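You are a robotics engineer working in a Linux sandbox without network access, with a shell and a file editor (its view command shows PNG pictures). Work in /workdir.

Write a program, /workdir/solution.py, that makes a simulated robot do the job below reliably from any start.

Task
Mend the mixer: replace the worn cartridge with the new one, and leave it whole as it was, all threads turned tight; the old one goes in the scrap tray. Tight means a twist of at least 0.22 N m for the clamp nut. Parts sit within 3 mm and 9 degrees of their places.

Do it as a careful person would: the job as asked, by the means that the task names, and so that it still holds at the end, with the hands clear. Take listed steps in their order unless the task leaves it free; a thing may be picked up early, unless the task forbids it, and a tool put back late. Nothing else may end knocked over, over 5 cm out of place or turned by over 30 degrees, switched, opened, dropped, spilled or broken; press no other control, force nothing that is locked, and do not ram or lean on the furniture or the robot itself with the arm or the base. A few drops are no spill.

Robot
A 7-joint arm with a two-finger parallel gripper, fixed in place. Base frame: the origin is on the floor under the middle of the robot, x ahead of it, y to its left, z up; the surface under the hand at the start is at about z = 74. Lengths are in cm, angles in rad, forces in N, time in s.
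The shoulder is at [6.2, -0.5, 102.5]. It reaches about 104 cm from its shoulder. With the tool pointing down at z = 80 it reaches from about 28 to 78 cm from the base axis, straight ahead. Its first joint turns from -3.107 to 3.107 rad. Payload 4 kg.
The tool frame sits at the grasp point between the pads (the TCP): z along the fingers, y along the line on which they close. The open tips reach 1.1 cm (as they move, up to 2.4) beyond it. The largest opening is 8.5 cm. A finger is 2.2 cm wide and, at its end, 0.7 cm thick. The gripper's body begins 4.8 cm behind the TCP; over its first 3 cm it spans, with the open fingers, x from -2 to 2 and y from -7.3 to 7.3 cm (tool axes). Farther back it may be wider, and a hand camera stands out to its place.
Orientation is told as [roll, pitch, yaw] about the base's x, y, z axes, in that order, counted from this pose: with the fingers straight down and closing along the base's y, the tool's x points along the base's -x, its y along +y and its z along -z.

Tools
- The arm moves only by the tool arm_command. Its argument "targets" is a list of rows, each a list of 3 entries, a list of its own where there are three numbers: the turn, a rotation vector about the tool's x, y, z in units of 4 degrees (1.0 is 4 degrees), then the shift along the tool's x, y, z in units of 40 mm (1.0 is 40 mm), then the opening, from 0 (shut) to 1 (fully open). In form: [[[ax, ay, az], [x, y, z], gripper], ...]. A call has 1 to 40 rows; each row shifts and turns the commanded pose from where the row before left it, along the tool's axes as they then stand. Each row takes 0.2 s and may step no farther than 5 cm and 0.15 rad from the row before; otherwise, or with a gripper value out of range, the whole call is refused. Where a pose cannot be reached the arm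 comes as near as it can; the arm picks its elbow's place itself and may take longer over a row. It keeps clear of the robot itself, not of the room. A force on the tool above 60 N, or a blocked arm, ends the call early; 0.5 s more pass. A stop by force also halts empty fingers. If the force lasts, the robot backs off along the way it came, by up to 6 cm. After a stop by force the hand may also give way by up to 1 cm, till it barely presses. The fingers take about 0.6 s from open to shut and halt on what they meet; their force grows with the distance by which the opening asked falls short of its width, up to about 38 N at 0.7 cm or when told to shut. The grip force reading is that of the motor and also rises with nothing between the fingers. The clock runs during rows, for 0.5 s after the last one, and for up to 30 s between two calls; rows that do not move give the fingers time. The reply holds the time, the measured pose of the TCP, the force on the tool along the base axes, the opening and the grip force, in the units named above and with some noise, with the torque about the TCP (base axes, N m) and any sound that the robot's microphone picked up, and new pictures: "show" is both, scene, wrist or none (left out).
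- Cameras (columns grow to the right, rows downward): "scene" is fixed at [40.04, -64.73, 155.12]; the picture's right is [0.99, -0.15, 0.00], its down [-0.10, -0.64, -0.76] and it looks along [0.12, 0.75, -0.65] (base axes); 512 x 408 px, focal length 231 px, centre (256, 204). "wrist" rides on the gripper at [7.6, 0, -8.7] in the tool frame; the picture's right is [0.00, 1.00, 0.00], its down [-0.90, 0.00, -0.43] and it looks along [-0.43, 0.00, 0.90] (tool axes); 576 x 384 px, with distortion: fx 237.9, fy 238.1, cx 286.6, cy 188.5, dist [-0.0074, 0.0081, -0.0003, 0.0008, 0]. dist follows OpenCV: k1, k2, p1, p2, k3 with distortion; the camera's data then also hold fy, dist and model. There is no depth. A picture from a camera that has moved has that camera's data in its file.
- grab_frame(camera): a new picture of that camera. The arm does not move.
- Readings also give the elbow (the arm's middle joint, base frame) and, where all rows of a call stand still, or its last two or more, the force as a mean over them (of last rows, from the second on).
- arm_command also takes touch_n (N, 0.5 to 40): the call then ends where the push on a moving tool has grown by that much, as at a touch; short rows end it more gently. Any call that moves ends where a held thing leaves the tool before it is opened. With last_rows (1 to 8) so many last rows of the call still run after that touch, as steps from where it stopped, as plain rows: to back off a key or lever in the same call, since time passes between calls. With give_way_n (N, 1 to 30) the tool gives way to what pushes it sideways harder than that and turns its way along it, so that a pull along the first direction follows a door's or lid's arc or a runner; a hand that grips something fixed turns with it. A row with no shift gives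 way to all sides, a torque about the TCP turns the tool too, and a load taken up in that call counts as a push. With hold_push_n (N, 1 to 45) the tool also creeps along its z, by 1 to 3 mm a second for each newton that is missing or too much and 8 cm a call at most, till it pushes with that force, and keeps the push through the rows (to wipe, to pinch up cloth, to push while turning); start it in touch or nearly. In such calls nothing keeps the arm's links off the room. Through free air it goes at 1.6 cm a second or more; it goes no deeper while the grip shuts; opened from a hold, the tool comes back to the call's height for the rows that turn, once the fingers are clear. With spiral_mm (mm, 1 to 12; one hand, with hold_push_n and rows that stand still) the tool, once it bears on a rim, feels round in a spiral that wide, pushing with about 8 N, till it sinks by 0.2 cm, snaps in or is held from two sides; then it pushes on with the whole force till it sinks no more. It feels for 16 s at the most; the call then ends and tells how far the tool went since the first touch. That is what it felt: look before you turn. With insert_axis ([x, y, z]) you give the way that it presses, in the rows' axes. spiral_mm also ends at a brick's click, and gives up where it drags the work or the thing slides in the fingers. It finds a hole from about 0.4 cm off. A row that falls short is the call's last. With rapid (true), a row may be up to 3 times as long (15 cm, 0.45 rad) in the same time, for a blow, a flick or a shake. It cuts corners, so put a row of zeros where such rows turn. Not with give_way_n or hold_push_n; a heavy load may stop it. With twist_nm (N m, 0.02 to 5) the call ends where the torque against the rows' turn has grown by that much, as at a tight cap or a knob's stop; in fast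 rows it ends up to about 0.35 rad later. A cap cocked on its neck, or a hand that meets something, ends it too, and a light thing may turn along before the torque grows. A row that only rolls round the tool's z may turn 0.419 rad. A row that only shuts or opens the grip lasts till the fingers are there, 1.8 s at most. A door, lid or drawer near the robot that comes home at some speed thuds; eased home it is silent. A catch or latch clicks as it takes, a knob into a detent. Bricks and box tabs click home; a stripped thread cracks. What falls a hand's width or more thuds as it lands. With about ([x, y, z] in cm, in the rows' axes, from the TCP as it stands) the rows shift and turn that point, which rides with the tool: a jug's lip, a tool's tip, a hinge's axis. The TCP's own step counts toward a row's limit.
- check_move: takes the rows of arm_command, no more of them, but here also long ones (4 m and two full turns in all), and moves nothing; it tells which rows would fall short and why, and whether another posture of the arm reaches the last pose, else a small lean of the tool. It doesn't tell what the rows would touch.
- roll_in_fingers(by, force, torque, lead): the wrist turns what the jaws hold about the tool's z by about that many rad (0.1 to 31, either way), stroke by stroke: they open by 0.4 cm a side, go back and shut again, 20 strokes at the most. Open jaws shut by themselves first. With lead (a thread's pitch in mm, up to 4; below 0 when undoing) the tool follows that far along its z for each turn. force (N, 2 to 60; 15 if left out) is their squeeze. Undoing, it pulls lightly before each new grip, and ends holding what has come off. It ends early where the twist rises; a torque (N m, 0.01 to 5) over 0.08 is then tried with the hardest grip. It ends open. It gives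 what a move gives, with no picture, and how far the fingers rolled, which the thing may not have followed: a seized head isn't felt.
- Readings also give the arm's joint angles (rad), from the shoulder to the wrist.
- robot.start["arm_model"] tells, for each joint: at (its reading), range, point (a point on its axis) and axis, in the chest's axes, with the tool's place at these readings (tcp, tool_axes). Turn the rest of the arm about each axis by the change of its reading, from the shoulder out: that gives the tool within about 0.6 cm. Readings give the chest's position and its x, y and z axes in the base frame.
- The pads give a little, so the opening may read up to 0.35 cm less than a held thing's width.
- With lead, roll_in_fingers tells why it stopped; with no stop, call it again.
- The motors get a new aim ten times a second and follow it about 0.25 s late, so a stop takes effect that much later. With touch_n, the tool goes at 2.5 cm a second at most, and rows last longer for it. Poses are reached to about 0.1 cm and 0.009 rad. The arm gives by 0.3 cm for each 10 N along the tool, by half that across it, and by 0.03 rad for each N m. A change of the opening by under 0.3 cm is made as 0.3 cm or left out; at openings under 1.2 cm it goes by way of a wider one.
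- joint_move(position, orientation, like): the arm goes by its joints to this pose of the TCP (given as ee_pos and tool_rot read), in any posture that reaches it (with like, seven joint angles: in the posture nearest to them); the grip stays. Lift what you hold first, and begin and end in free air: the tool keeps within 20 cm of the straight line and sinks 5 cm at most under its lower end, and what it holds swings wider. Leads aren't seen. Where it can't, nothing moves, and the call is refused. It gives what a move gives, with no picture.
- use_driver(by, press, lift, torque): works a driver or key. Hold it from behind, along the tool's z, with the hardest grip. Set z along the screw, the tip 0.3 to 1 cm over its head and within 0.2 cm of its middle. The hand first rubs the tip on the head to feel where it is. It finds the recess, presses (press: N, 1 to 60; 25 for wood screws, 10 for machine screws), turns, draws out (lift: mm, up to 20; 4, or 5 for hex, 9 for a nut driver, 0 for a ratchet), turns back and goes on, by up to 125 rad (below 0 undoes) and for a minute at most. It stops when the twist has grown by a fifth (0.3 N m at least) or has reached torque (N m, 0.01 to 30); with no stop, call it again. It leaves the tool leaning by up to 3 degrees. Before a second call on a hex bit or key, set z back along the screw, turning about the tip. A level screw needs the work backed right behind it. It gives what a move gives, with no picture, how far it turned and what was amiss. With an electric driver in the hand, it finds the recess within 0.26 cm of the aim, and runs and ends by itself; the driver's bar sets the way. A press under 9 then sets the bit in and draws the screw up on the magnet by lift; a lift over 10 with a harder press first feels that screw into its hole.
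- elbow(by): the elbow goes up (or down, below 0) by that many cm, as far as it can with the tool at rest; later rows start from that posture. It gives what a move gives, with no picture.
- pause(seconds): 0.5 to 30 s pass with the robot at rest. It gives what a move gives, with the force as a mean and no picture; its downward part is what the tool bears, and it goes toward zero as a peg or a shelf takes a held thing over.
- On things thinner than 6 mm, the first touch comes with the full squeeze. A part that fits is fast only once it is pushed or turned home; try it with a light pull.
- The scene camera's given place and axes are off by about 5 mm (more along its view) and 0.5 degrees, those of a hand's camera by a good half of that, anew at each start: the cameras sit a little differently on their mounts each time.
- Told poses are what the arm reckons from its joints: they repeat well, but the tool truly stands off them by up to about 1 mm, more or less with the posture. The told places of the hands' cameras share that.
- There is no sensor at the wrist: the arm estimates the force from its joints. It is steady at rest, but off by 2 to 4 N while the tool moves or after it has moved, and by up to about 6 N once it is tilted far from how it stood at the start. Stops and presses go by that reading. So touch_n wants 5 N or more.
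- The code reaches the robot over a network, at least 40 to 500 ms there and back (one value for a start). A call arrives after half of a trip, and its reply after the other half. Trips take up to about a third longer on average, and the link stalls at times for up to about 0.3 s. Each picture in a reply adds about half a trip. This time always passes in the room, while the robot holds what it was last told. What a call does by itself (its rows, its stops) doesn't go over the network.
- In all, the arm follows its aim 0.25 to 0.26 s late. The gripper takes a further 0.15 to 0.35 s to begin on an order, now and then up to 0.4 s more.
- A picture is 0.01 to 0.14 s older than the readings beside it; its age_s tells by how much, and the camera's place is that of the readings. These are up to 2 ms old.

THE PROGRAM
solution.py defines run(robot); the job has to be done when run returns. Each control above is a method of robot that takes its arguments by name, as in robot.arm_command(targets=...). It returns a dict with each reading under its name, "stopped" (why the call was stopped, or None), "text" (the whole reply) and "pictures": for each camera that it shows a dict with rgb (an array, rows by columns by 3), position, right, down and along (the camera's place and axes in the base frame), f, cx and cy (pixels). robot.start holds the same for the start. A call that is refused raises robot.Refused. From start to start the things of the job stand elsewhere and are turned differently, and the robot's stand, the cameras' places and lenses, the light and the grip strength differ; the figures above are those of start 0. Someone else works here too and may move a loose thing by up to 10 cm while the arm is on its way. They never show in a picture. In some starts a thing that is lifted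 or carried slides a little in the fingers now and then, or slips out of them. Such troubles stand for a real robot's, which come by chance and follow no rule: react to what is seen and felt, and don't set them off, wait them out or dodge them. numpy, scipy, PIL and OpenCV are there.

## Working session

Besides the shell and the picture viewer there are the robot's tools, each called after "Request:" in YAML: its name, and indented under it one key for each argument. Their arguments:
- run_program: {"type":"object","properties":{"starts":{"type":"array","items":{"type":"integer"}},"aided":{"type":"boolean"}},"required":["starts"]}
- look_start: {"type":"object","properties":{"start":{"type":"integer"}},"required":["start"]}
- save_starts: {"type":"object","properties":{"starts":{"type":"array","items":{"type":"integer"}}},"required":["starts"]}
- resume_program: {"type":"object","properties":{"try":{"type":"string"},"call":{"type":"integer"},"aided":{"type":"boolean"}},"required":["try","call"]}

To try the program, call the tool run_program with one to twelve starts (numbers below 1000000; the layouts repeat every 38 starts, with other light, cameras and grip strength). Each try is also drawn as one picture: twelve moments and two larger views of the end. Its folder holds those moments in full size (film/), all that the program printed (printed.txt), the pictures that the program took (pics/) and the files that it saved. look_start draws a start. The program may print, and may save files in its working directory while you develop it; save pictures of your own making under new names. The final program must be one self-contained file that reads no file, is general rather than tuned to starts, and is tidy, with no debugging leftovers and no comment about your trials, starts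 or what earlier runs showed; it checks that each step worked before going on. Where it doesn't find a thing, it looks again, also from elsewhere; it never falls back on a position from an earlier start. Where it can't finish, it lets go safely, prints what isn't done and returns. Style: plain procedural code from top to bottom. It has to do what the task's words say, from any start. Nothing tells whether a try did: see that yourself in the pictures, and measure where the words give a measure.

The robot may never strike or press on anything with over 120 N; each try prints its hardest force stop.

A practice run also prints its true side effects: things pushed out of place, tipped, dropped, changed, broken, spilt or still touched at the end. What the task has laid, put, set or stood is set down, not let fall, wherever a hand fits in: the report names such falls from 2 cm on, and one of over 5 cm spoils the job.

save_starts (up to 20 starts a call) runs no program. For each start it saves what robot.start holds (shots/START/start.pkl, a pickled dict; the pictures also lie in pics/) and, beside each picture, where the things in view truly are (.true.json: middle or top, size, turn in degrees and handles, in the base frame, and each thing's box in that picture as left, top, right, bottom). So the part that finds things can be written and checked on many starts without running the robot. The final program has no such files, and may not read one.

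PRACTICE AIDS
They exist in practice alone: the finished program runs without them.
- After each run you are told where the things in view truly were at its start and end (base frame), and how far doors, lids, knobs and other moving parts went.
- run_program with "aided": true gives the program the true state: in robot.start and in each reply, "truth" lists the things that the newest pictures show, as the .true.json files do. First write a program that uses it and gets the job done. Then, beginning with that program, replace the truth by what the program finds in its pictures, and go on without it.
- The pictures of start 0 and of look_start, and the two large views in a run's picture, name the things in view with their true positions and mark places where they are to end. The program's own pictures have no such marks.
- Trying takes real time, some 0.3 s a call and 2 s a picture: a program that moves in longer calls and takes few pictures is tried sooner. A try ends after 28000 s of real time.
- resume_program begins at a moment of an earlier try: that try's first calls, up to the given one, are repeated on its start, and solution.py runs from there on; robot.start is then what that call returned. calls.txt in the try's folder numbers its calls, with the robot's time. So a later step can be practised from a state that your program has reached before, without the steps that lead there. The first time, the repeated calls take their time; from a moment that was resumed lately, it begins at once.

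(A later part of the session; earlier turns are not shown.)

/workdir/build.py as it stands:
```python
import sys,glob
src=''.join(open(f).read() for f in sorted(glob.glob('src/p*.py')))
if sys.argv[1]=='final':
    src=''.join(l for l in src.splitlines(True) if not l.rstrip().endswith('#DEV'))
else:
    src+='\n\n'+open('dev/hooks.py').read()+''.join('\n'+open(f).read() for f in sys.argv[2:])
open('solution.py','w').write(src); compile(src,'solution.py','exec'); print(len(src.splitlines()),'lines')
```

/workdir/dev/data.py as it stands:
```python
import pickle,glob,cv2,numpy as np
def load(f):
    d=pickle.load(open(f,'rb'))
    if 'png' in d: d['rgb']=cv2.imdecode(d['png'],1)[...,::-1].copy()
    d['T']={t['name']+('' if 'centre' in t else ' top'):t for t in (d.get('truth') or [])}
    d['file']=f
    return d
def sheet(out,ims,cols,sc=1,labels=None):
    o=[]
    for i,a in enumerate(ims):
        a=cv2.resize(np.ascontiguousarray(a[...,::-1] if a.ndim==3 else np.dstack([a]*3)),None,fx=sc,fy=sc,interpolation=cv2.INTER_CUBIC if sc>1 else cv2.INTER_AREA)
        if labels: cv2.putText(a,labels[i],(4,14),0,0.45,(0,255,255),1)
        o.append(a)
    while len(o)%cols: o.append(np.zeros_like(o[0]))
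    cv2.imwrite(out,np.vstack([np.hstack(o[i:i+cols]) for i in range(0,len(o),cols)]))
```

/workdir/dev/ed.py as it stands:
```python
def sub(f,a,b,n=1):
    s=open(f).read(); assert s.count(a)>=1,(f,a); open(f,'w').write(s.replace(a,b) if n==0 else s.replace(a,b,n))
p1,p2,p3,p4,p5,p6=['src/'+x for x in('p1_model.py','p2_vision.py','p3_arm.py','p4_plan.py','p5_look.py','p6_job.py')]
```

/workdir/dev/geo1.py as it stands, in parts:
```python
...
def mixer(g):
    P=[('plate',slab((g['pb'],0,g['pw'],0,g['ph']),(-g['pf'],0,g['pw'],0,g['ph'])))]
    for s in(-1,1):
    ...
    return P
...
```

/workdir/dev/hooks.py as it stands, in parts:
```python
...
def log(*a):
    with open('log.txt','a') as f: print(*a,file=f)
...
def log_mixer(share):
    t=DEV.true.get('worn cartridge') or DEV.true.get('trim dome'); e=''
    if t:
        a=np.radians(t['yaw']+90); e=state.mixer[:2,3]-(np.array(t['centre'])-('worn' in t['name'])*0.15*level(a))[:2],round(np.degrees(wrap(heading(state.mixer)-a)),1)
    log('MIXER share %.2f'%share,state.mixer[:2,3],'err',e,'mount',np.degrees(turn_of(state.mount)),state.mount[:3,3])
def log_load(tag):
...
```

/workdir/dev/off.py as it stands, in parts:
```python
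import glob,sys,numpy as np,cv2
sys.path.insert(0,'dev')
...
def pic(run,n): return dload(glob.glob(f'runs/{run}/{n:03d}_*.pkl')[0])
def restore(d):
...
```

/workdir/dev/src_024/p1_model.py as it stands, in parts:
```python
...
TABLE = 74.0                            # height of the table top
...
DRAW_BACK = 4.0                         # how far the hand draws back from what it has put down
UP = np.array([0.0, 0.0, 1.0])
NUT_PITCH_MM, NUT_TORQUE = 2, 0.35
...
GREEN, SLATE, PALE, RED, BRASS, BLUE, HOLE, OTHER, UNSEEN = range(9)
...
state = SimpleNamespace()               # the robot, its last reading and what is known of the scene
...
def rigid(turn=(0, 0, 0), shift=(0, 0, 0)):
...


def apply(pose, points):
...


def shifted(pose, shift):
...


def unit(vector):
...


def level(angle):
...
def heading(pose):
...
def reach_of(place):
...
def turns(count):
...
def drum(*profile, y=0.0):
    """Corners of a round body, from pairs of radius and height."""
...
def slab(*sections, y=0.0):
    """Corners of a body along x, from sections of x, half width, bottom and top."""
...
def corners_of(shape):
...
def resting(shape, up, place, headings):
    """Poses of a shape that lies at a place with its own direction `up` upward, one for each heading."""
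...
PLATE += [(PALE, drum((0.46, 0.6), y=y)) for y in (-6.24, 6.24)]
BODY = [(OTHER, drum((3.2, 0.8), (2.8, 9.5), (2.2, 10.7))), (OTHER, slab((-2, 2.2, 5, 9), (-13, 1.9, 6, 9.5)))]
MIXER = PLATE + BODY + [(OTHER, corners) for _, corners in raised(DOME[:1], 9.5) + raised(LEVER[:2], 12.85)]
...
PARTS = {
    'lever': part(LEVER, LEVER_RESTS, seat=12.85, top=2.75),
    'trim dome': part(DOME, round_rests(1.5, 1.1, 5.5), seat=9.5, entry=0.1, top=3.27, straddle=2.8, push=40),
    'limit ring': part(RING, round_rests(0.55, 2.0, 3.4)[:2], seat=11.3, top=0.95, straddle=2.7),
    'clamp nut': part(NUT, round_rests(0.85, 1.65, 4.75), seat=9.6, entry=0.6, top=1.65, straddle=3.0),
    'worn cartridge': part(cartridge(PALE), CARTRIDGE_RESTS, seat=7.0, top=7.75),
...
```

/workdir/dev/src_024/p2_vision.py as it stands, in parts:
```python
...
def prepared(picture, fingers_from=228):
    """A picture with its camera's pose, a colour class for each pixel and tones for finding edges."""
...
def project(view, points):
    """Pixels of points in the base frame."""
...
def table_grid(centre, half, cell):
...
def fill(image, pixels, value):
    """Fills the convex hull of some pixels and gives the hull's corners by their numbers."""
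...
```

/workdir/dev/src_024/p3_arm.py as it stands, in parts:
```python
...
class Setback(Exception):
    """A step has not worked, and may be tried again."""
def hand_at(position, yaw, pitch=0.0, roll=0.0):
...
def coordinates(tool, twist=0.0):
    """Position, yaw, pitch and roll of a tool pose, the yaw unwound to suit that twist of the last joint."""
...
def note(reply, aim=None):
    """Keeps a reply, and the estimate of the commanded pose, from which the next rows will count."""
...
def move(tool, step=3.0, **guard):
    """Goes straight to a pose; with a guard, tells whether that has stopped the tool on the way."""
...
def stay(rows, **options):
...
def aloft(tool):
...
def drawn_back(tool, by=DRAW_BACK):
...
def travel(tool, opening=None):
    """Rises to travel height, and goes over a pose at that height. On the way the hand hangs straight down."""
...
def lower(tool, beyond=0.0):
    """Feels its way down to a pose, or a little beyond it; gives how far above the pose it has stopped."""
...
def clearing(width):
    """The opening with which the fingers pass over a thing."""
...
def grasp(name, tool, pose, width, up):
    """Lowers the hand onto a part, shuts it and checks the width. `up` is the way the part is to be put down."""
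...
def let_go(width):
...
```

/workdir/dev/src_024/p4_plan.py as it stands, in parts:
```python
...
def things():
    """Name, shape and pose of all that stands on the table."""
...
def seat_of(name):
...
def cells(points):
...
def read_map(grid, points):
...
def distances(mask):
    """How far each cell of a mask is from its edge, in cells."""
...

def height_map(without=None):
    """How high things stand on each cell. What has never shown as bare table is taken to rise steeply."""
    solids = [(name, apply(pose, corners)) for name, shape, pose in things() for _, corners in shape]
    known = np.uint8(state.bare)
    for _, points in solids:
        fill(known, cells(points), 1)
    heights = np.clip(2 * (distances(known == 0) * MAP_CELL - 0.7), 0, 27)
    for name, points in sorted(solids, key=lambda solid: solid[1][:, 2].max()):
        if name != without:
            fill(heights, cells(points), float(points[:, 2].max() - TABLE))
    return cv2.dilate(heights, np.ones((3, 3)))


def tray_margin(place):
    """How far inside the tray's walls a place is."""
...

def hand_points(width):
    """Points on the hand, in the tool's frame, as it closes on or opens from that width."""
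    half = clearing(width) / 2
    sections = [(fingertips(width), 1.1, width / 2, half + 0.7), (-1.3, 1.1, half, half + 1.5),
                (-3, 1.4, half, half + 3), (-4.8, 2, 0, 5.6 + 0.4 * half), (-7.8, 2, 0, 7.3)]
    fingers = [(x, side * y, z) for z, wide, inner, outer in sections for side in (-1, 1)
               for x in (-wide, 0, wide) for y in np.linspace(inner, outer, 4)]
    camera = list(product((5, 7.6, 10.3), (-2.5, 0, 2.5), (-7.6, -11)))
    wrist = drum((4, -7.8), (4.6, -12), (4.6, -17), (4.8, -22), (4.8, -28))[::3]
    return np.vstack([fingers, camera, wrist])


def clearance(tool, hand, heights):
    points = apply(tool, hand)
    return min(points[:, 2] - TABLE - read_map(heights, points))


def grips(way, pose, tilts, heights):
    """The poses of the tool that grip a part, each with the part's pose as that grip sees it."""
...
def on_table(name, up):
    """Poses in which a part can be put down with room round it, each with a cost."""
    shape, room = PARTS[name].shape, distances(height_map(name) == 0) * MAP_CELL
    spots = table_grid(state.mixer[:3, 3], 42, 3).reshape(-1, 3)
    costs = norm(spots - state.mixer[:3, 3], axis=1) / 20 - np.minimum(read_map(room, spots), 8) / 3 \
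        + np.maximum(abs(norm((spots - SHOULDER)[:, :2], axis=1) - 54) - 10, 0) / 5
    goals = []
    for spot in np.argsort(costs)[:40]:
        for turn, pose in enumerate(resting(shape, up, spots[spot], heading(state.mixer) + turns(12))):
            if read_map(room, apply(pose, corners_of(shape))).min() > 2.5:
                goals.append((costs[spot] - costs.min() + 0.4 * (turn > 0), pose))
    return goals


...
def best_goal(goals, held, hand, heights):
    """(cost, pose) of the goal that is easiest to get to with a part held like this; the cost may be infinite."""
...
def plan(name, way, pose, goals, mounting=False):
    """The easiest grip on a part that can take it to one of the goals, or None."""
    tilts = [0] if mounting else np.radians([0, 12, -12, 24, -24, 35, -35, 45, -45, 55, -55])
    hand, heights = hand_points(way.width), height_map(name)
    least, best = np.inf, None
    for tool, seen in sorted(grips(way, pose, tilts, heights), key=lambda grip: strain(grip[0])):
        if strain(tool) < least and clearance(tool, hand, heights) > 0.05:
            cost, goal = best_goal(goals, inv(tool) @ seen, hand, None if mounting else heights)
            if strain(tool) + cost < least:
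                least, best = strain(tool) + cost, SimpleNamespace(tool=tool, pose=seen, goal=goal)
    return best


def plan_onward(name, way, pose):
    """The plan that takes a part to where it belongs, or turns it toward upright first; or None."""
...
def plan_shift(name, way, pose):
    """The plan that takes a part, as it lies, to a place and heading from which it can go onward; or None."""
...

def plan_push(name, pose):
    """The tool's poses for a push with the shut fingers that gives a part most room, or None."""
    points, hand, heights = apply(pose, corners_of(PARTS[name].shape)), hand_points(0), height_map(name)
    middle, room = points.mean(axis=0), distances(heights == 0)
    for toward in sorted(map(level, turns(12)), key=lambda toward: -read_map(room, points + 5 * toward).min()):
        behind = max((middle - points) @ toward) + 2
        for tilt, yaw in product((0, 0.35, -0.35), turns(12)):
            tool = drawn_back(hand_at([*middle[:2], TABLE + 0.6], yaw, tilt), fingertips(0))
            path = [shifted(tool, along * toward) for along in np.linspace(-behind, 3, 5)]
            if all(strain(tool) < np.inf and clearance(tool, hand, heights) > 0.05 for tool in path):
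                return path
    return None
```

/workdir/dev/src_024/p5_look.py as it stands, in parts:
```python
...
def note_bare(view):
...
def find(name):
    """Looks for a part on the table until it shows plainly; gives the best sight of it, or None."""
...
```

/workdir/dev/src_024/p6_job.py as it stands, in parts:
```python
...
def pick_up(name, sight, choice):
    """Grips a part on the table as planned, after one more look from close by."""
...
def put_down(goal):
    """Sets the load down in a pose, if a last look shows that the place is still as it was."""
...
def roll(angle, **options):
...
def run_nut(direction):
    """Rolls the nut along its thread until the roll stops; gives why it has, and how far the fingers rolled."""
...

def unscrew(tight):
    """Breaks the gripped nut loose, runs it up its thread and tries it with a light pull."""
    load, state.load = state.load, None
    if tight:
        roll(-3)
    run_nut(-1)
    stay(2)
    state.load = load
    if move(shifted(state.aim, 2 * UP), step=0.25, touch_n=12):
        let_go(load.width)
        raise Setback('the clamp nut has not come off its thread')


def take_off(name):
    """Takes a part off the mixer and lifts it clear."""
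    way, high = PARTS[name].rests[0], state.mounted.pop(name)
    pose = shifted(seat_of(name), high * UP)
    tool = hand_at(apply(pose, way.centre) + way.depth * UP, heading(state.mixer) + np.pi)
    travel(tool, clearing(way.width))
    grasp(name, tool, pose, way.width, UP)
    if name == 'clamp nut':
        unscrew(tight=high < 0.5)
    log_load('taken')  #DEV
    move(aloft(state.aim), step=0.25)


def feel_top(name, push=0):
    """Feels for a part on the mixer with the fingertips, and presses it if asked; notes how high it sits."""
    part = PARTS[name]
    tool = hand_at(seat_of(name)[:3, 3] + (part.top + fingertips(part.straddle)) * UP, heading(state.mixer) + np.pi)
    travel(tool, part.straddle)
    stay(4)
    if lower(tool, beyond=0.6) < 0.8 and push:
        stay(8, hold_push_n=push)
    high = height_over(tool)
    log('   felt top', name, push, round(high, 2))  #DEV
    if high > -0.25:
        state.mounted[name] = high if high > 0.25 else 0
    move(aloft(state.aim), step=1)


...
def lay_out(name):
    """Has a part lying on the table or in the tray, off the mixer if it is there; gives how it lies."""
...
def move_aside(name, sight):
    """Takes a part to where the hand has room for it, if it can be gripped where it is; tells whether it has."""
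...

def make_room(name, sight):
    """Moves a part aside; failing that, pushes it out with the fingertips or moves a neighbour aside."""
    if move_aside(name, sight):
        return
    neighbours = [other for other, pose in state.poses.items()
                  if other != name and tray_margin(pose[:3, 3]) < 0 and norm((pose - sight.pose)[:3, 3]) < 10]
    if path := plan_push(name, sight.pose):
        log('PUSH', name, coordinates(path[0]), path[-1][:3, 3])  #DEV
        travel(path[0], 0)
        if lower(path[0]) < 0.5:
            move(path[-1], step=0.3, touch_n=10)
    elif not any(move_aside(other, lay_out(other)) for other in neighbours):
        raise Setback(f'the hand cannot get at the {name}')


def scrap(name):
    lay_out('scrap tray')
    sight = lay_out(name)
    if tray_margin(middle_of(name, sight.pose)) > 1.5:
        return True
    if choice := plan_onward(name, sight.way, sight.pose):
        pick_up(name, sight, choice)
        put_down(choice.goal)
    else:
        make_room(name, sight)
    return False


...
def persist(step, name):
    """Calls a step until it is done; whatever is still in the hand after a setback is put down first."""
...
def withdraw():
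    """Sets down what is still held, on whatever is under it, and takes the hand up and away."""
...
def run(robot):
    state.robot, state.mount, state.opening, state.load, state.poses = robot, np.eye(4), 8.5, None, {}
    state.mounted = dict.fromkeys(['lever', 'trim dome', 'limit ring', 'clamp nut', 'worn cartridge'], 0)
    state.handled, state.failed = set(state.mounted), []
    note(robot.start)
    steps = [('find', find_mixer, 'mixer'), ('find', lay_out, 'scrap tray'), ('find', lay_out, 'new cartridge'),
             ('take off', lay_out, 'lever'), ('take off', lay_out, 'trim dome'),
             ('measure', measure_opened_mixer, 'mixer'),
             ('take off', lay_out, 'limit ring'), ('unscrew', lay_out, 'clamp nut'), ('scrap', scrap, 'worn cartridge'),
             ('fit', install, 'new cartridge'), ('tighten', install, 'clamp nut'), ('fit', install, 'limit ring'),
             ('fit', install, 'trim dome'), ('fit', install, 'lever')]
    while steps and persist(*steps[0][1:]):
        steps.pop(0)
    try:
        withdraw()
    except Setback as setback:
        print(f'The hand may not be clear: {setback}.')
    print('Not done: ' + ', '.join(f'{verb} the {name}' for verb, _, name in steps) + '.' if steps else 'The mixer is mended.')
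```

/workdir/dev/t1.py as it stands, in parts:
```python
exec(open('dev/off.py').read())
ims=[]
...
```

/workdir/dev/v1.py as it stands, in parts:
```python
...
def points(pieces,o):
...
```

View /tmp/sp.png

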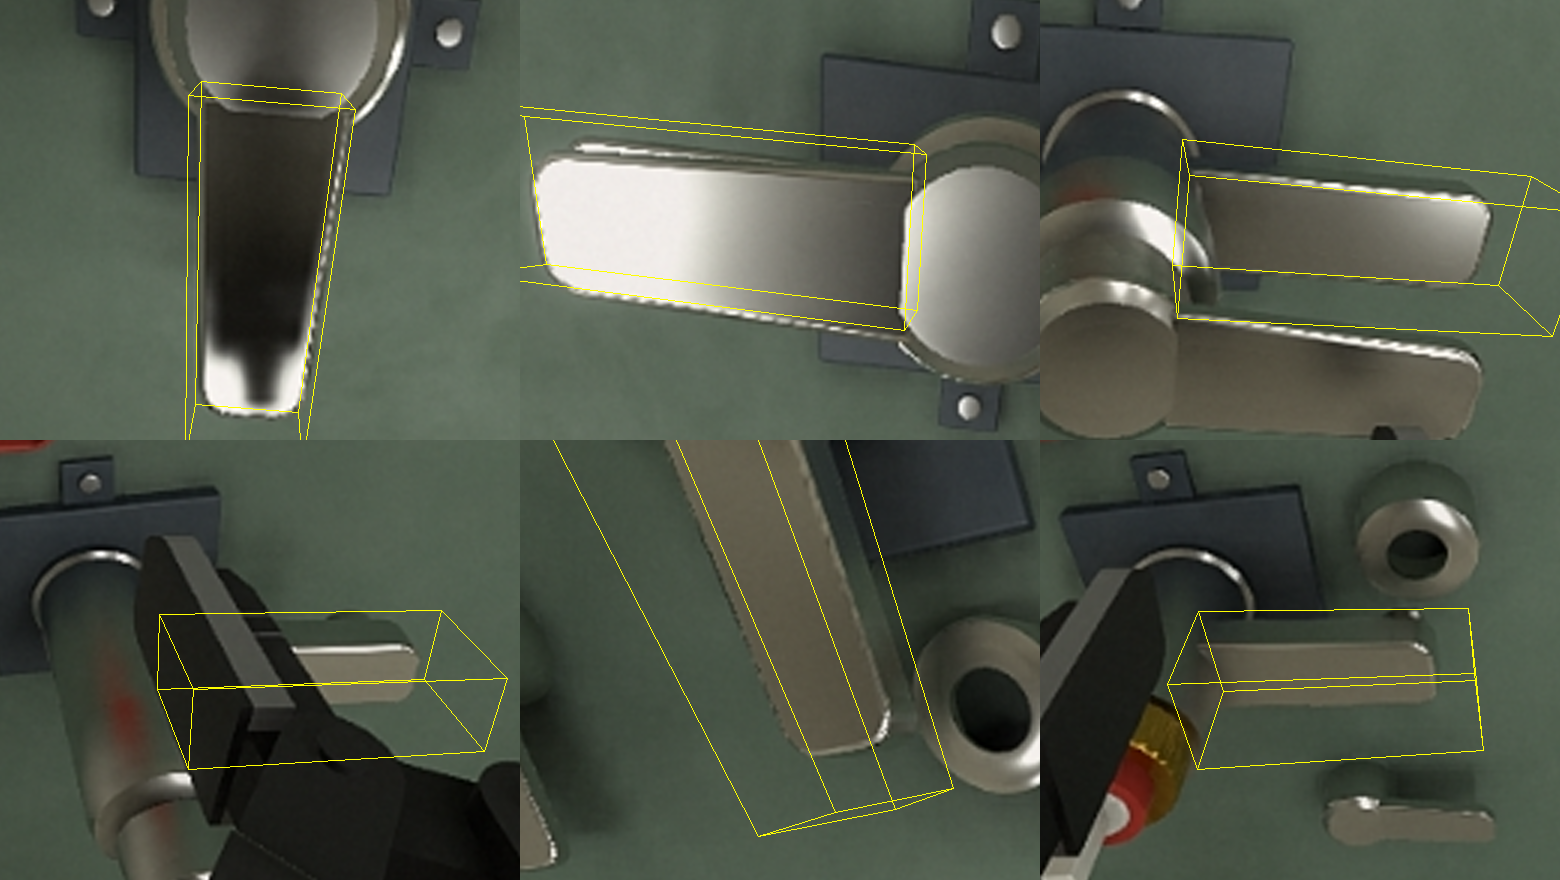

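```bash
cd /workdir && cat > /tmp/sp.py <<'EOF'
exec(open('dev/off.py').read())
from scipy.optimize import least_squares
dl=pic('025_start4',55); restore(dl)
ns=(4,5,8,12,54,55); V={n:prepared(pic('025_start4',n)) for n in ns}
def org(n):
    c=project(V[n],apply(state.mixer,[[-6,0,6]]))[0]
    return np.int32(np.clip(c*3,(260,220),(576*3-260,384*3-220)))-[260,220]
def pix(n,p):
    k=ns.index(n); return (np.array(p)-[520*(k%3),440*(k//3)]+org(n)-1)/3
def tri(obs):
    r=least_squares(lambda X:np.concatenate([project(V[n],apply(state.mixer,[X]))[0]-pix(n,p) for n,p in obs]),[-10,0,7]); return r.x,np.abs(r.fun).max()
print('tip -y',tri([(8,(1494,199)),(12,(421,647)),(54,(895,740)),(55,(1432,644))]))
print('tip +y',tri([(8,(1478,288)),(12,(412,700)),(54,(797,762)),(55,(1437,699))]))
print('root -y',tri([(8,(1205,172)),(55,(1205,646))]))
print('outlet',tri([(54,(912,722)),(55,(1414,613))]))
S=[slab((-2,1.6,4.6,6.6),(-11.9,1.4,5.4,7.2))]
ims=[]
for n in ns:
    v=V[n]; big=cv2.resize(np.uint8(np.clip(v['rgb']*1.5,0,255)),None,fx=3,fy=3,interpolation=cv2.INTER_CUBIC)
    x,y=org(n); ims.append(big[y:y+440,x:x+520])
cv2.imwrite('/tmp/sp.png',np.vstack([np.hstack(ims[3:])])[...,::-1])
EOF
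python /tmp/sp.py; ls start0/pics
```

```text
tip -y (array([-11.41,  -1.44,   7.29]), np.float64(0.7614293919288571))
tip +y (array([-11.45,   1.33,   7.49]), np.float64(0.8361712558983072))
root -y (array([-2.63, -1.66,  6.57]), np.float64(0.42319096808395784))
outlet (array([-10.9 ,  -0.83,   4.74]), np.float64(1.394734861544407))
000_scene.json
000_scene.png
000_wrist.json
000_wrist.png
```

View /tmp/sp.png

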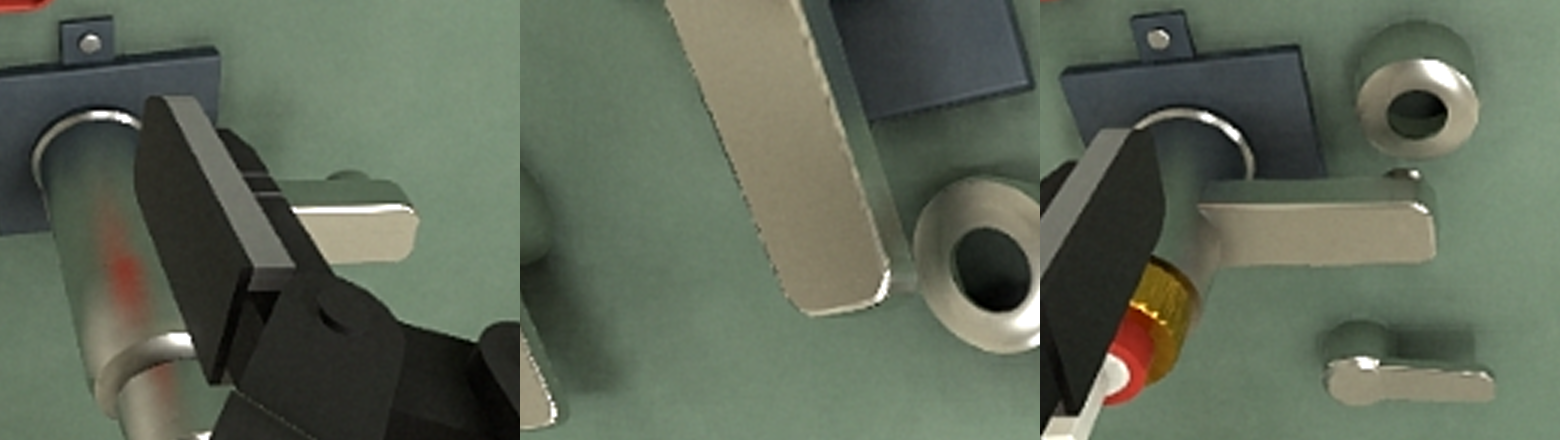

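```bash
cd /workdir && grep -l "^PUSH" runs/*/log.txt; python - <<'EOF'
exec(open('dev/ed.py').read())
sub(p1,"BODY = [(OTHER, drum((3.2, 0.8), (2.8, 9.5), (2.2, 10.7))), (OTHER, slab((-2, 2.2, 5, 9), (-13, 1.9, 6, 9.5)))]",
"BODY = [(OTHER, drum((3.2, 0.8), (2.8, 9.5), (2.2, 10.7))), (OTHER, slab((-2, 1.8, 4.2, 6.8), (-11.7, 1.5, 4.4, 7.6)))]")
sub(p1,"UP = np.array","HEADROOM = 4.0                          # free height under the spout\nUP = np.array")
sub(p4,'''def height_map(without=None):
    """How high things stand on each cell. What has never shown as bare table is taken to rise steeply."""''',
'''def height_map(without=None, below=np.inf):
    """How high things stand on each cell, leaving out one of them and all that only begins above a height.

    What has never shown as bare table is taken to rise steeply.
    """''')
sub(p4,"        if name != without:\n","        if name != without and points[:, 2].min() < TABLE + below:\n")
sub(p4,'''def hand_points(width):''','''def under_spout(name, pose):
    x, y, _ = apply(inv(state.mixer) @ pose, corners_of(PARTS[name].shape)).T
    return y.min() < 1.8 and y.max() > -1.8 and x.min() < -2 and x.max() > -12


def hand_points(width):''')
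sub(p4,'''    tilts = [0] if mounting''','''    if under_spout(name, pose):
        return None
    tilts = [0] if mounting''')
sub(p4,'''def plan_push(''','''def plan_draw(name, way, pose):
    """A leaning grip on a part, and a pose outside from which the hand can slide in low and out again; or None."""
    hand, heights, floors = hand_points(way.width), height_map(name), height_map(name, HEADROOM)
    tools = [tool for tool, _ in grips(way, pose, np.radians([24, -24, 35, -35, 45, -45, 55, -55]), floors)]
    for length, tool in product((4, 6, 8), sorted(tools, key=strain)):
        out, low = -length * unit(tool[:3, 2] * [1, 1, 0]), apply(tool, hand)[:, 2] < TABLE + HEADROOM
        path = [shifted(tool, share * out) for share in np.linspace(0, 1, length + 1)]
        if (max(map(strain, path)) < np.inf and not under_spout(name, shifted(pose, 0.8 * out))
                and clearance(path[-1], hand, heights) > 0.05
                and all(min(clearance(tool, hand[low], floors), clearance(tool, hand[~low], heights)) > 0.05
                        for tool in path)):
            return path
    return None


def plan_push(''')
s=open(p6).read()
a=s.index('def unscrew('); b=s.index('def feel_top(')
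s=s[:a]+'''def unscrew(tight):
    """Breaks the gripped nut loose, runs it up its thread and grips it again."""
    load, state.load = state.load, None
    if tight:
        roll(-3)
    run_nut(-1)
    stay(2)
    state.load = load


def take_off(name):
    """Takes a part off the mixer. The arm pulls harder with the hand leaning, which is used on a part that sticks."""
    way, high, nut = PARTS[name].rests[0], state.mounted.pop(name), name == 'clamp nut'
    pose, lean = shifted(seat_of(name), high * UP), 0.6 if name in state.stuck and not nut else 0
    tool = hand_at(apply(pose, way.centre) + 0.8 * lean * UP, heading(state.mixer) + np.pi, lean)
    tool = drawn_back(tool, way.depth)
    travel(tool, clearing(way.width))
    grasp(name, tool, pose, way.width, UP)
    if nut:
        unscrew(tight=high < 0.5)
    log_load('taken')  #DEV
    if move(aloft(state.aim), step=0.25, touch_n=12 if nut else 40):
        state.stuck.add(name)
        let_go(way.width)
        raise Setback(f'the {name} has not come off')


'''+s[b:]
a=s.index('def make_room('); b=s.index('def scrap(')
s=s[:a]+'''def make_room(name, sight):
    """Moves a part aside; failing that, draws or pushes it out along the table, or moves a neighbour aside."""
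    if move_aside(name, sight):
        return
    neighbours = [other for other, pose in state.poses.items()
                  if other != name and tray_margin(pose[:3, 3]) < 0 and norm((pose - sight.pose)[:3, 3]) < 10]
    if under_spout(name, sight.pose) and (path := plan_draw(name, sight.way, sight.pose)):
        log('DRAW', name, coordinates(path[0]), path[-1][:3, 3])  #DEV
        travel(path[-1], clearing(sight.way.width))
        if lower(path[-1]) < 0.5:
            move(path[0], step=0.3, touch_n=10)
            state.opening = 0
            stay(2)
            move(path[-1], step=0.3, touch_n=15)
            let_go(sight.way.width)
    elif path := plan_push(name, sight.pose):
        log('PUSH', name, coordinates(path[0]), path[-1][:3, 3])  #DEV
        travel(path[0], 0)
        if lower(path[0]) < 0.5:
            move(path[-1], step=0.3, touch_n=10)
    elif not any(move_aside(other, lay_out(other)) for other in neighbours):
        raise Setback(f'the hand cannot get at the {name}')


'''+s[b:]
s=s.replace("state.handled, state.failed = set(state.mounted), []","state.handled, state.stuck, state.failed = set(state.mounted), set(), []")
open(p6,'w').write(s)
EOF
cat > dev/mc.py <<'EOF'
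# offline: park the parts as the program would, move one at random, and see whether the planner gets at it
exec(open('dev/off.py').read())
import collections,time
rng=np.random.default_rng(1); N=int(sys.argv[1]); res=collections.Counter()
if len(sys.argv)>3: exec(sys.argv[3])
def solve(name,w,pose):
    tag=''
    for n in range(7):
        state.poses[name]=pose
        c=plan_onward(name,w,pose)
        if c and w.then is None: return tag or 'ok'
        if not c:
            c=plan_shift(name,w,pose); tag+='s' if c else ''
        if not c:
            if under_spout(name,pose) and (p:=plan_draw(name,w,pose)): pose=shifted(pose,(p[-1]-p[0])[:3,3]); tag+='d'; continue
            if p:=plan_push(name,pose): pose=shifted(pose,4*unit((p[-1]-p[0])[:3,3])); tag+='p'; continue
            for o,q in list(state.poses.items()):
                if o!=name and tray_margin(q[:3,3])<0 and norm((q-pose)[:3,3])<10 and (c:=plan_shift(o,PARTS[o].rests[0],q)): state.poses[o]=c.goal; tag+='n'; break
            else: return 'X'
            continue
        goal=c.goal; w=max(PARTS[name].rests,key=lambda x:x.up@goal[2,:3])
        if name=='lever' and goal[2,2]>0.8: w=PARTS[name].rests[0]
        fix=Rotation.align_vectors([UP],[goal[:3,:3]@w.up])[0].as_rotvec()
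        pose=rigid(fix,goal[:3,3])@shifted(goal,-goal[:3,3]); pose[2,3]+=74-apply(pose,corners_of(PARTS[name].shape))[:,2].min()
    return 'L'
def free(name,pose):
    img=np.zeros((241,241),np.uint8); top=apply(pose,corners_of(PARTS[name].shape))[:,2].max()
    for o,shape,q in things():
        for _,c in shape:
            if o!=name and apply(q,c)[:,2].min()<top: fill(img,cells(apply(q,c)),1)
    me=np.zeros_like(img); fill(me,cells(apply(pose,corners_of(PARTS[name].shape))),1)
    return not (img&me).any()
for run in sys.argv[2].split(','):
    fs=sorted(glob.glob(f'runs/{run}/*.pkl')); ds=[dload(f) for f in fs]
    k=next(i for i,d in enumerate(ds) if 'new cartridge' in d['poses'] and 'scrap tray' in d['poses'])
    restore(ds[k]); state.load=None; state.bare[:]=False
    for d in ds[:k]: note_bare(prepared(d))
    bare0=state.bare.copy()
    for name in ('lever','trim dome','limit ring','clamp nut'):
        way=PARTS[name].rests[0]; pose=seat_of(name); tool=hand_at(apply(pose,way.centre)+way.depth*UP,heading(state.mixer)+np.pi)
        state.poses[name]=best_goal(on_table(name,UP),inv(tool)@pose,hand_points(way.width),height_map())[1]
    for d in ds[k:]: note_bare(prepared(d))
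    base=dict(state.poses); print(run,{n[:8]:np.round(apply(inv(state.mixer),p[:3,3])[:2]).astype(int).tolist() for n,p in base.items()})
    order=['new cartridge','clamp nut','limit ring','trim dome','lever']
    for i,name in enumerate(order):
        for _ in range(N):
            state.poses={n:p for n,p in base.items() if n not in order[:i]}
            while 1:
                pose=shifted(base[name],rng.uniform(4,10)*level(rng.uniform(0,6.28)))
                if free(name,pose): break
            r=solve(name,PARTS[name].rests[0],pose); res[r]+=1
            if r in 'XL': print('   ',r,name,np.round(apply(inv(state.mixer),pose[:3,3])[:2],1),round(reach_of(pose[:3,3])),under_spout(name,pose))
print(res)
EOF
time python dev/mc.py 10 025_start4,025_start32,025_start34,025_start36,025_start37,025_start28,025_start16,025_start25,025_start0,025_start8,025_start22
```

```text
runs/021_start17/log.txt
runs/021_start24/log.txt
025_start4 {'scrap tr': [7, -16], 'new cart': [-8, -25], 'lever': [-6, 15], 'trim dom': [-12, -12], 'limit ri': [6, 15], 'clamp nu': [0, 24]}
025_start32 {'scrap tr': [-2, -30], 'new cart': [-1, -19], 'lever': [6, 15], 'trim dom': [-12, 12], 'limit ri': [-12, -12], 'clamp nu': [6, -12]}
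025_start34 {'scrap tr': [-2, -30], 'new cart': [-1, -19], 'lever': [-12, -12], 'trim dom': [-12, 12], 'limit ri': [-21, 0], 'clamp nu': [-24, 12]}
025_start36 {'scrap tr': [-9, -24], 'new cart': [-13, -11], 'lever': [6, -15], 'trim dom': [-6, 15], 'limit ri': [-15, 9], 'clamp nu': [6, 15]}
025_start37 {'scrap tr': [-2, -30], 'new cart': [5, -14], 'lever': [-6, -15], 'trim dom': [-6, 15], 'limit ri': [-18, 9], 'clamp nu': [-18, -6]}
025_start28 {'scrap tr': [-2, -30], 'new cart': [-10, -10], 'lever': [-6, 15], 'trim dom': [-18, 6], 'limit ri': [-18, -18], 'clamp nu': [-3, -15]}
025_start16 {'scrap tr': [-2, -30], 'new cart': [-14, -6], 'lever': [-6, -15], 'trim dom': [-12, 12], 'limit ri': [-21, 3], 'clamp nu': [3, -15]}
025_start25 {'scrap tr': [-9, -14], 'new cart': [1, 12], 'lever': [-13, 13], 'trim dom': [-21, 0], 'limit ri': [-4, 21], 'clamp nu': [-15, 23]}
025_start0 {'scrap tr': [-9, -22], 'new cart': [3, -18], 'lever': [-6, 15], 'trim dom': [-21, 6], 'limit ri': [-18, -9], 'clamp nu': [-21, 21]}
025_start8 {'scrap tr': [-11, -10], 'new cart': [3, -16], 'lever': [-12, 12], 'trim dom': [-21, 3], 'limit ri': [-3, -27], 'clamp nu': [-15, -27]}
    X lever [-3.6  8.1] 68 False
025_start22 {'scrap tr': [-2, -30], 'new cart': [-11, -7], 'lever': [-3, -15], 'trim dom': [-12, 12], 'limit ri': [-21, 0], 'clamp nu': [-21, -12]}
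    X lever [ -1.3 -21.9] 65 False
    L lever [ -5.  -21.6] 61 False
    X lever [ 4.2 -9.2] 71 False
Counter({'ok': 455, 's': 58, 'd': 14, 'p': 11, 'pp': 6, 'X': 3, 'ppp': 1, 'ps': 1, 'L': 1})
real	0m27.919s
user	0m25.256s
sys	0m1.623s
```

```bash
cd /workdir && R=025_start4,025_start32,025_start34,025_start36,025_start37,025_start28,025_start16,025_start25,025_start0,025_start8,025_start22
cat > /tmp/var.py <<'EOF'
def on_table(name, up):
    shape, room = PARTS[name].shape, distances(height_map(name) == 0) * MAP_CELL
    spots = table_grid(state.mixer[:3, 3], 42, 3).reshape(-1, 3)
    costs = abs(norm(spots - state.mixer[:3, 3] + A*state.mixer[:3,0], axis=1)-B) / C - np.minimum(read_map(room, spots), D) / 3 \
        + np.maximum(abs(norm((spots - SHOULDER)[:, :2], axis=1) - 54) - E, 0) / 5
    goals = []
    for spot in np.argsort(costs)[:40]:
        for turn, pose in enumerate(resting(shape, up, spots[spot], heading(state.mixer) + turns(12))):
            if read_map(room, apply(pose, corners_of(shape))).min() > 2.5:
                goals.append((costs[spot] - costs.min() + 0.4 * (turn > 0), pose))
    return goals
EOF
for v in "0,0,20,8,10" "0,0,20,12,10" "0,0,20,12,7" "4,20,15,9,8"; do (python dev/mc.py 30 $R "A,B,C,D,E=$v;exec(open('/tmp/var.py').read())" > /tmp/mc_$v.txt &) ; done; sleep 150; for f in /tmp/mc_*.txt; do echo $f; tail -1 $f; done; grep 025 /tmp/mc_0,0,20,12,7.txt; nproc
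```

```text
/tmp/mc_0,0,20,12,10.txt
025_start36 {'scrap tr': [-9, -24], 'new cart': [-13, -11], 'lever': [-9, 18], 'trim dom': [-9, 33], 'limit ri': [6, -15], 'clamp nu': [6, 18]}
/tmp/mc_0,0,20,12,7.txt
025_start36 {'scrap tr': [-9, -24], 'new cart': [-13, -11], 'lever': [-9, 18], 'trim dom': [-12, 33], 'limit ri': [3, -15], 'clamp nu': [-21, -42]}
/tmp/mc_0,0,20,8,10.txt
025_start16 {'scrap tr': [-2, -30], 'new cart': [-14, -6], 'lever': [-6, -15], 'trim dom': [-12, 12], 'limit ri': [-21, 3], 'clamp nu': [3, -15]}
/tmp/mc_4,20,15,9,8.txt
025_start16 {'scrap tr': [-2, -30], 'new cart': [-14, -6], 'lever': [-12, 18], 'trim dom': [-21, 6], 'limit ri': [-15, -18], 'clamp nu': [-3, -15]}
025_start4 {'scrap tr': [7, -16], 'new cart': [-8, -25], 'lever': [-9, 18], 'trim dom': [-9, 33], 'limit ri': [-9, -39], 'clamp nu': [6, 18]}
025_start32 {'scrap tr': [-2, -30], 'new cart': [-1, -19], 'lever': [-9, 18], 'trim dom': [-6, 33], 'limit ri': [-12, -15], 'clamp nu': [3, 18]}
025_start34 {'scrap tr': [-2, -30], 'new cart': [-1, -19], 'lever': [-15, 15], 'trim dom': [-18, -15], 'limit ri': [-21, -30], 'clamp nu': [-21, 30]}
025_start36 {'scrap tr': [-9, -24], 'new cart': [-13, -11], 'lever': [-9, 18], 'trim dom': [-12, 33], 'limit ri': [3, -15], 'clamp nu': [-21, -42]}
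2Traceback (most recent call last):
  File "/workdir/dev/mc.py", line 51, in <module>
    r=solve(name,PARTS[name].rests[0],pose); res[r]+=1
  File "/workdir/dev/mc.py", line 15, in solve
    if under_spout(name,pose) and (p:=plan_draw(name,w,pose)): pose=shifted(pose,(p[-1]-p[0])[:3,3]); tag+='d'; continue
                                      ~~~~~~~~~^^^^^^^^^^^^^
  File "<string>", line 694, in plan_draw
  File "<string>", line 694, in <genexpr>
  File "<string>", line 604, in clearance
ValueError: min() iterable argument is empty
Traceback (most recent call last):
  File "/workdir/dev/mc.py", line 51, in <module>
    r=solve(name,PARTS[name].rests[0],pose); res[r]+=1
  File "/workdir/dev/mc.py", line 15, in solve
    if under_spout(name,pose) and (p:=plan_draw(name,w,pose)): pose=shifted(pose,(p[-1]-p[0])[:3,3]); tag+='d'; continue
                                      ~~~~~~~~~^^^^^^^^^^^^^
  File "<string>", line 694, in plan_draw
  File "<string>", line 694, in <genexpr>
  File "<string>", line 604, in clearance
ValueError: min() iterable argument is empty
Traceback (most recent call last):
  File "/workdir/dev/mc.py", line 51, in <module>
    r=solve(name,PARTS[name].rests[0],pose); res[r]+=1
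  File "/workdir/dev/mc.py", line 15, in solve
    if under_spout(name,pose) and (p:=plan_draw(name,w,pose)): pose=shifted(pose,(p[-1]-p[0])[:3,3]); tag+='d'; continue
                                      ~~~~~~~~~^^^^^^^^^^^^^
  File "<string>", line 694, in plan_draw
  File "<string>", line 694, in <genexpr>
  File "<string>", line 604, in clearance
ValueError: min() iterable argument is empty
Traceback (most recent call last):
  File "/workdir/dev/mc.py", line 51, in <module>
    r=solve(name,PARTS[name].rests[0],pose); res[r]+=1
  File "/workdir/dev/mc.py", line 15, in solve
    if under_spout(name,pose) and (p:=plan_draw(name,w,pose)): pose=shifted(pose,(p[-1]-p[0])[:3,3]); tag+='d'; continue
                                      ~~~~~~~~~^^^^^^^^^^^^^
  File "<string>", line 694, in plan_draw
  File "<string>", line 694, in <genexpr>
  File "<string>", line 604, in clearance
ValueError: min() iterable argument is empty
```

```bash
cd /workdir && python - <<'EOF'
exec(open('dev/ed.py').read())
sub(p4,"    return min(points[:, 2] - TABLE - read_map(heights, points))","    return np.min(points[:, 2] - TABLE - read_map(heights, points), initial=np.inf)")
EOF
R=025_start4,025_start32,025_start34,025_start36,025_start37,025_start28,025_start16,025_start25,025_start0,025_start8,025_start22
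export OMP_NUM_THREADS=1 OPENBLAS_NUM_THREADS=1
run(){ python dev/mc.py 30 $R "A,B,C,D,E=$1;exec(open('/tmp/var.py').read())" > /tmp/mc_$1.txt; }
run 0,0,20,8,10 & run 0,0,20,10,10; wait; run 4,20,15,9,8 & run 3,19,12,8,10; wait;  for f in 0,0,20,8,10 0,0,20,10,10 4,20,15,9,8 3,19,12,8,10; do echo $f; tail -1 /tmp/mc_$f.txt; done; cat /tmp/mc_4,20,15,9,8.txt
```

```text
0,0,20,8,10
Counter({'ok': 1378, 's': 167, 'p': 41, 'd': 26, 'pp': 12, 'X': 11, 'ppp': 7, 'ps': 4, 'n': 3, 'pps': 1})
0,0,20,10,10
Counter({'ok': 1452, 's': 140, 'p': 28, 'ps': 9, 'pp': 6, 'd': 6, 'n': 4, 'ppp': 3, 'X': 1, 'pds': 1})
4,20,15,9,8
Counter({'ok': 1509, 's': 121, 'd': 8, 'X': 6, 'p': 5, 'ps': 1})
3,19,12,8,10
Counter({'ok': 1466, 's': 140, 'p': 13, 'd': 8, 'pp': 8, 'n': 5, 'X': 5, 'ps': 4, 'ppp': 1})
025_start4 {'scrap tr': [7, -16], 'new cart': [-8, -25], 'lever': [-12, 18], 'trim dom': [0, 21], 'limit ri': [-12, -15], 'clamp nu': [-9, 30]}
025_start32 {'scrap tr': [-2, -30], 'new cart': [-1, -19], 'lever': [-12, 18], 'trim dom': [3, 18], 'limit ri': [-12, -15], 'clamp nu': [-3, 30]}
025_start34 {'scrap tr': [-2, -30], 'new cart': [-1, -19], 'lever': [-18, -15], 'trim dom': [-12, 18], 'limit ri': [-21, 9], 'clamp nu': [-21, -3]}
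025_start36 {'scrap tr': [-9, -24], 'new cart': [-13, -11], 'lever': [-12, 18], 'trim dom': [0, 18], 'limit ri': [6, -15], 'clamp nu': [-9, 30]}
    X limit ring [ 14.4 -17.4] 71 False
    X limit ring [ 14.7 -13.8] 71 False
025_start37 {'scrap tr': [-2, -30], 'new cart': [5, -14], 'lever': [-12, 18], 'trim dom': [-15, -15], 'limit ri': [-18, -27], 'clamp nu': [0, 18]}
025_start28 {'scrap tr': [-2, -30], 'new cart': [-10, -10], 'lever': [-12, 18], 'trim dom': [-18, -18], 'limit ri': [0, 18], 'clamp nu': [-12, 30]}
025_start16 {'scrap tr': [-2, -30], 'new cart': [-14, -6], 'lever': [-12, 18], 'trim dom': [-21, 6], 'limit ri': [-15, -18], 'clamp nu': [-3, -15]}
025_start25 {'scrap tr': [-9, -14], 'new cart': [1, 12], 'lever': [-11, 19], 'trim dom': [-21, -4], 'limit ri': [-2, 28], 'clamp nu': [-17, 9]}
    X clamp nut [-13.5  15.5] 50 False
    X clamp nut [-10.9   4.2] 53 False
025_start0 {'scrap tr': [-9, -22], 'new cart': [3, -18], 'lever': [-12, 18], 'trim dom': [-21, 6], 'limit ri': [-18, 30], 'clamp nu': [-21, -6]}
025_start8 {'scrap tr': [-11, -10], 'new cart': [3, -16], 'lever': [-24, 3], 'trim dom': [-18, 15], 'limit ri': [-6, -27], 'clamp nu': [-18, -27]}
    X lever [-18.6  -3.5] 50 False
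    X lever [-14.6  -0.1] 55 False
025_start22 {'scrap tr': [-2, -30], 'new cart': [-11, -7], 'lever': [-24, 0], 'trim dom': [-18, 15], 'limit ri': [-18, -18], 'clamp nu': [-30, 12]}
Counter({'ok': 1509, 's': 121, 'd': 8, 'X': 6, 'p': 5, 'ps': 1})
```

```bash
cd /workdir && grep 025 /tmp/mc_0,0,20,10,10.txt; python - <<'EOF'
exec(open('dev/ed.py').read())
sub(p4,"np.minimum(read_map(room, spots), 8)","np.minimum(read_map(room, spots), 10)")
EOF
cat > dev/x_under.py <<'EOF'
# experiment: parts are slid under the spout by the robot itself, and then have to be got out again
def tuck(name,rng):
    sight=find(name); way=sight.way
    for _ in range(200):
        place=apply(state.mixer,[rng.uniform(-12,-8),rng.uniform(-2.5,2.5),0])
        inside=resting(PARTS[name].shape,UP,place,[rng.uniform(0,6.28)])[0]
        P=apply(inv(state.mixer)@inside,corners_of(PARTS[name].shape))
        if P[:,0].max()>-6.3: continue
        path=plan_draw(name,way,inside)
        if not path: continue
        outside=shifted(inside,(path[-1]-path[0])[:3,3])
        if apply(inv(state.mixer)@outside,corners_of(PARTS[name].shape))[:,0].max()>-6.3: continue
        c=plan(name,way,sight.pose,[(0,outside)])
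        if c: break
    else: return log('NO TUCK',name)
    pick_up(name,sight,c); put_down(c.goal)
    travel(path[-1],clearing(way.width)); lower(path[-1]); state.opening=0; stay(2)
    move(path[0],step=0.3,touch_n=15); let_go(way.width); move(path[-1],step=0.3,touch_n=15)
    state.poses.pop(name); log('TUCKED',name,apply(inv(state.mixer),place))
def free_it(name):
    sight=lay_out(name); log('AT',apply(inv(state.mixer),sight.pose[:3,3]),under_spout(name,sight.pose))
    if plan_onward(name,sight.way,sight.pose) and not under_spout(name,sight.pose):
        log('FREE',name); move_aside(name,sight); return True
    make_room(name,sight); return False
def run(robot):
    state.robot, state.mount, state.opening, state.load, state.poses = robot, np.eye(4), 8.5, None, {}
    state.mounted = dict.fromkeys(['lever', 'trim dome', 'limit ring', 'clamp nut', 'worn cartridge'], 0)
    state.handled, state.stuck, state.failed = set(state.mounted), {'lever','trim dome'}, []
    note(robot.start); rng=np.random.default_rng(int(abs(robot.start['ee_pos'][1])*100))
    for step,name in [(find_mixer,''),(lay_out,'scrap tray'),(lay_out,'new cartridge'),(lay_out,'lever'),(lay_out,'trim dome'),(measure_opened_mixer,''),(lay_out,'limit ring')]:
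        persist(step,name)
    for name in ('limit ring','trim dome','lever')*2:
        try: tuck(name,rng)
        except Setback as s: log('TUCK SETBACK',s)
        print(name,persist(free_it,name))
    withdraw()
EOF
python build.py dev dev/x_under.py
```

```text
025_start4 {'scrap tr': [7, -16], 'new cart': [-8, -25], 'lever': [-9, 15], 'trim dom': [3, 18], 'limit ri': [-15, -12], 'clamp nu': [-12, 27]}
025_start32 {'scrap tr': [-2, -30], 'new cart': [-1, -19], 'lever': [-9, 15], 'trim dom': [3, 18], 'limit ri': [-15, -15], 'clamp nu': [-12, 27]}
025_start34 {'scrap tr': [-2, -30], 'new cart': [-1, -19], 'lever': [-9, 15], 'trim dom': [-15, -12], 'limit ri': [-24, 3], 'clamp nu': [-15, 27]}
025_start36 {'scrap tr': [-9, -24], 'new cart': [-13, -11], 'lever': [-9, 15], 'trim dom': [6, -15], 'limit ri': [3, 18], 'clamp nu': [-6, 27]}
025_start37 {'scrap tr': [-2, -30], 'new cart': [5, -14], 'lever': [-9, 15], 'trim dom': [-15, -12], 'limit ri': [-6, 27], 'clamp nu': [-21, -24]}
025_start28 {'scrap tr': [-2, -30], 'new cart': [-10, -10], 'lever': [-9, 15], 'trim dom': [-6, 27], 'limit ri': [-18, -21], 'clamp nu': [-24, 24]}
025_start16 {'scrap tr': [-2, -30], 'new cart': [-14, -6], 'lever': [-9, 15], 'trim dom': [-6, -15], 'limit ri': [-24, 6], 'clamp nu': [-18, -21]}
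025_start25 {'scrap tr': [-9, -14], 'new cart': [1, 12], 'lever': [-15, 15], 'trim dom': [0, 25], 'limit ri': [-23, -2], 'clamp nu': [-25, -17]}
025_start0 {'scrap tr': [-9, -22], 'new cart': [3, -18], 'lever': [-9, 15], 'trim dom': [-21, 3], 'limit ri': [-12, 27], 'clamp nu': [-18, -9]}
025_start8 {'scrap tr': [-11, -10], 'new cart': [3, -16], 'lever': [-15, 12], 'trim dom': [-6, -27], 'limit ri': [-27, 0], 'clamp nu': [-21, 24]}
025_start22 {'scrap tr': [-2, -30], 'new cart': [-11, -7], 'lever': [-15, 12], 'trim dom': [-24, -3], 'limit ri': [-18, -18], 'clamp nu': [-3, -15]}
1236 lines
```

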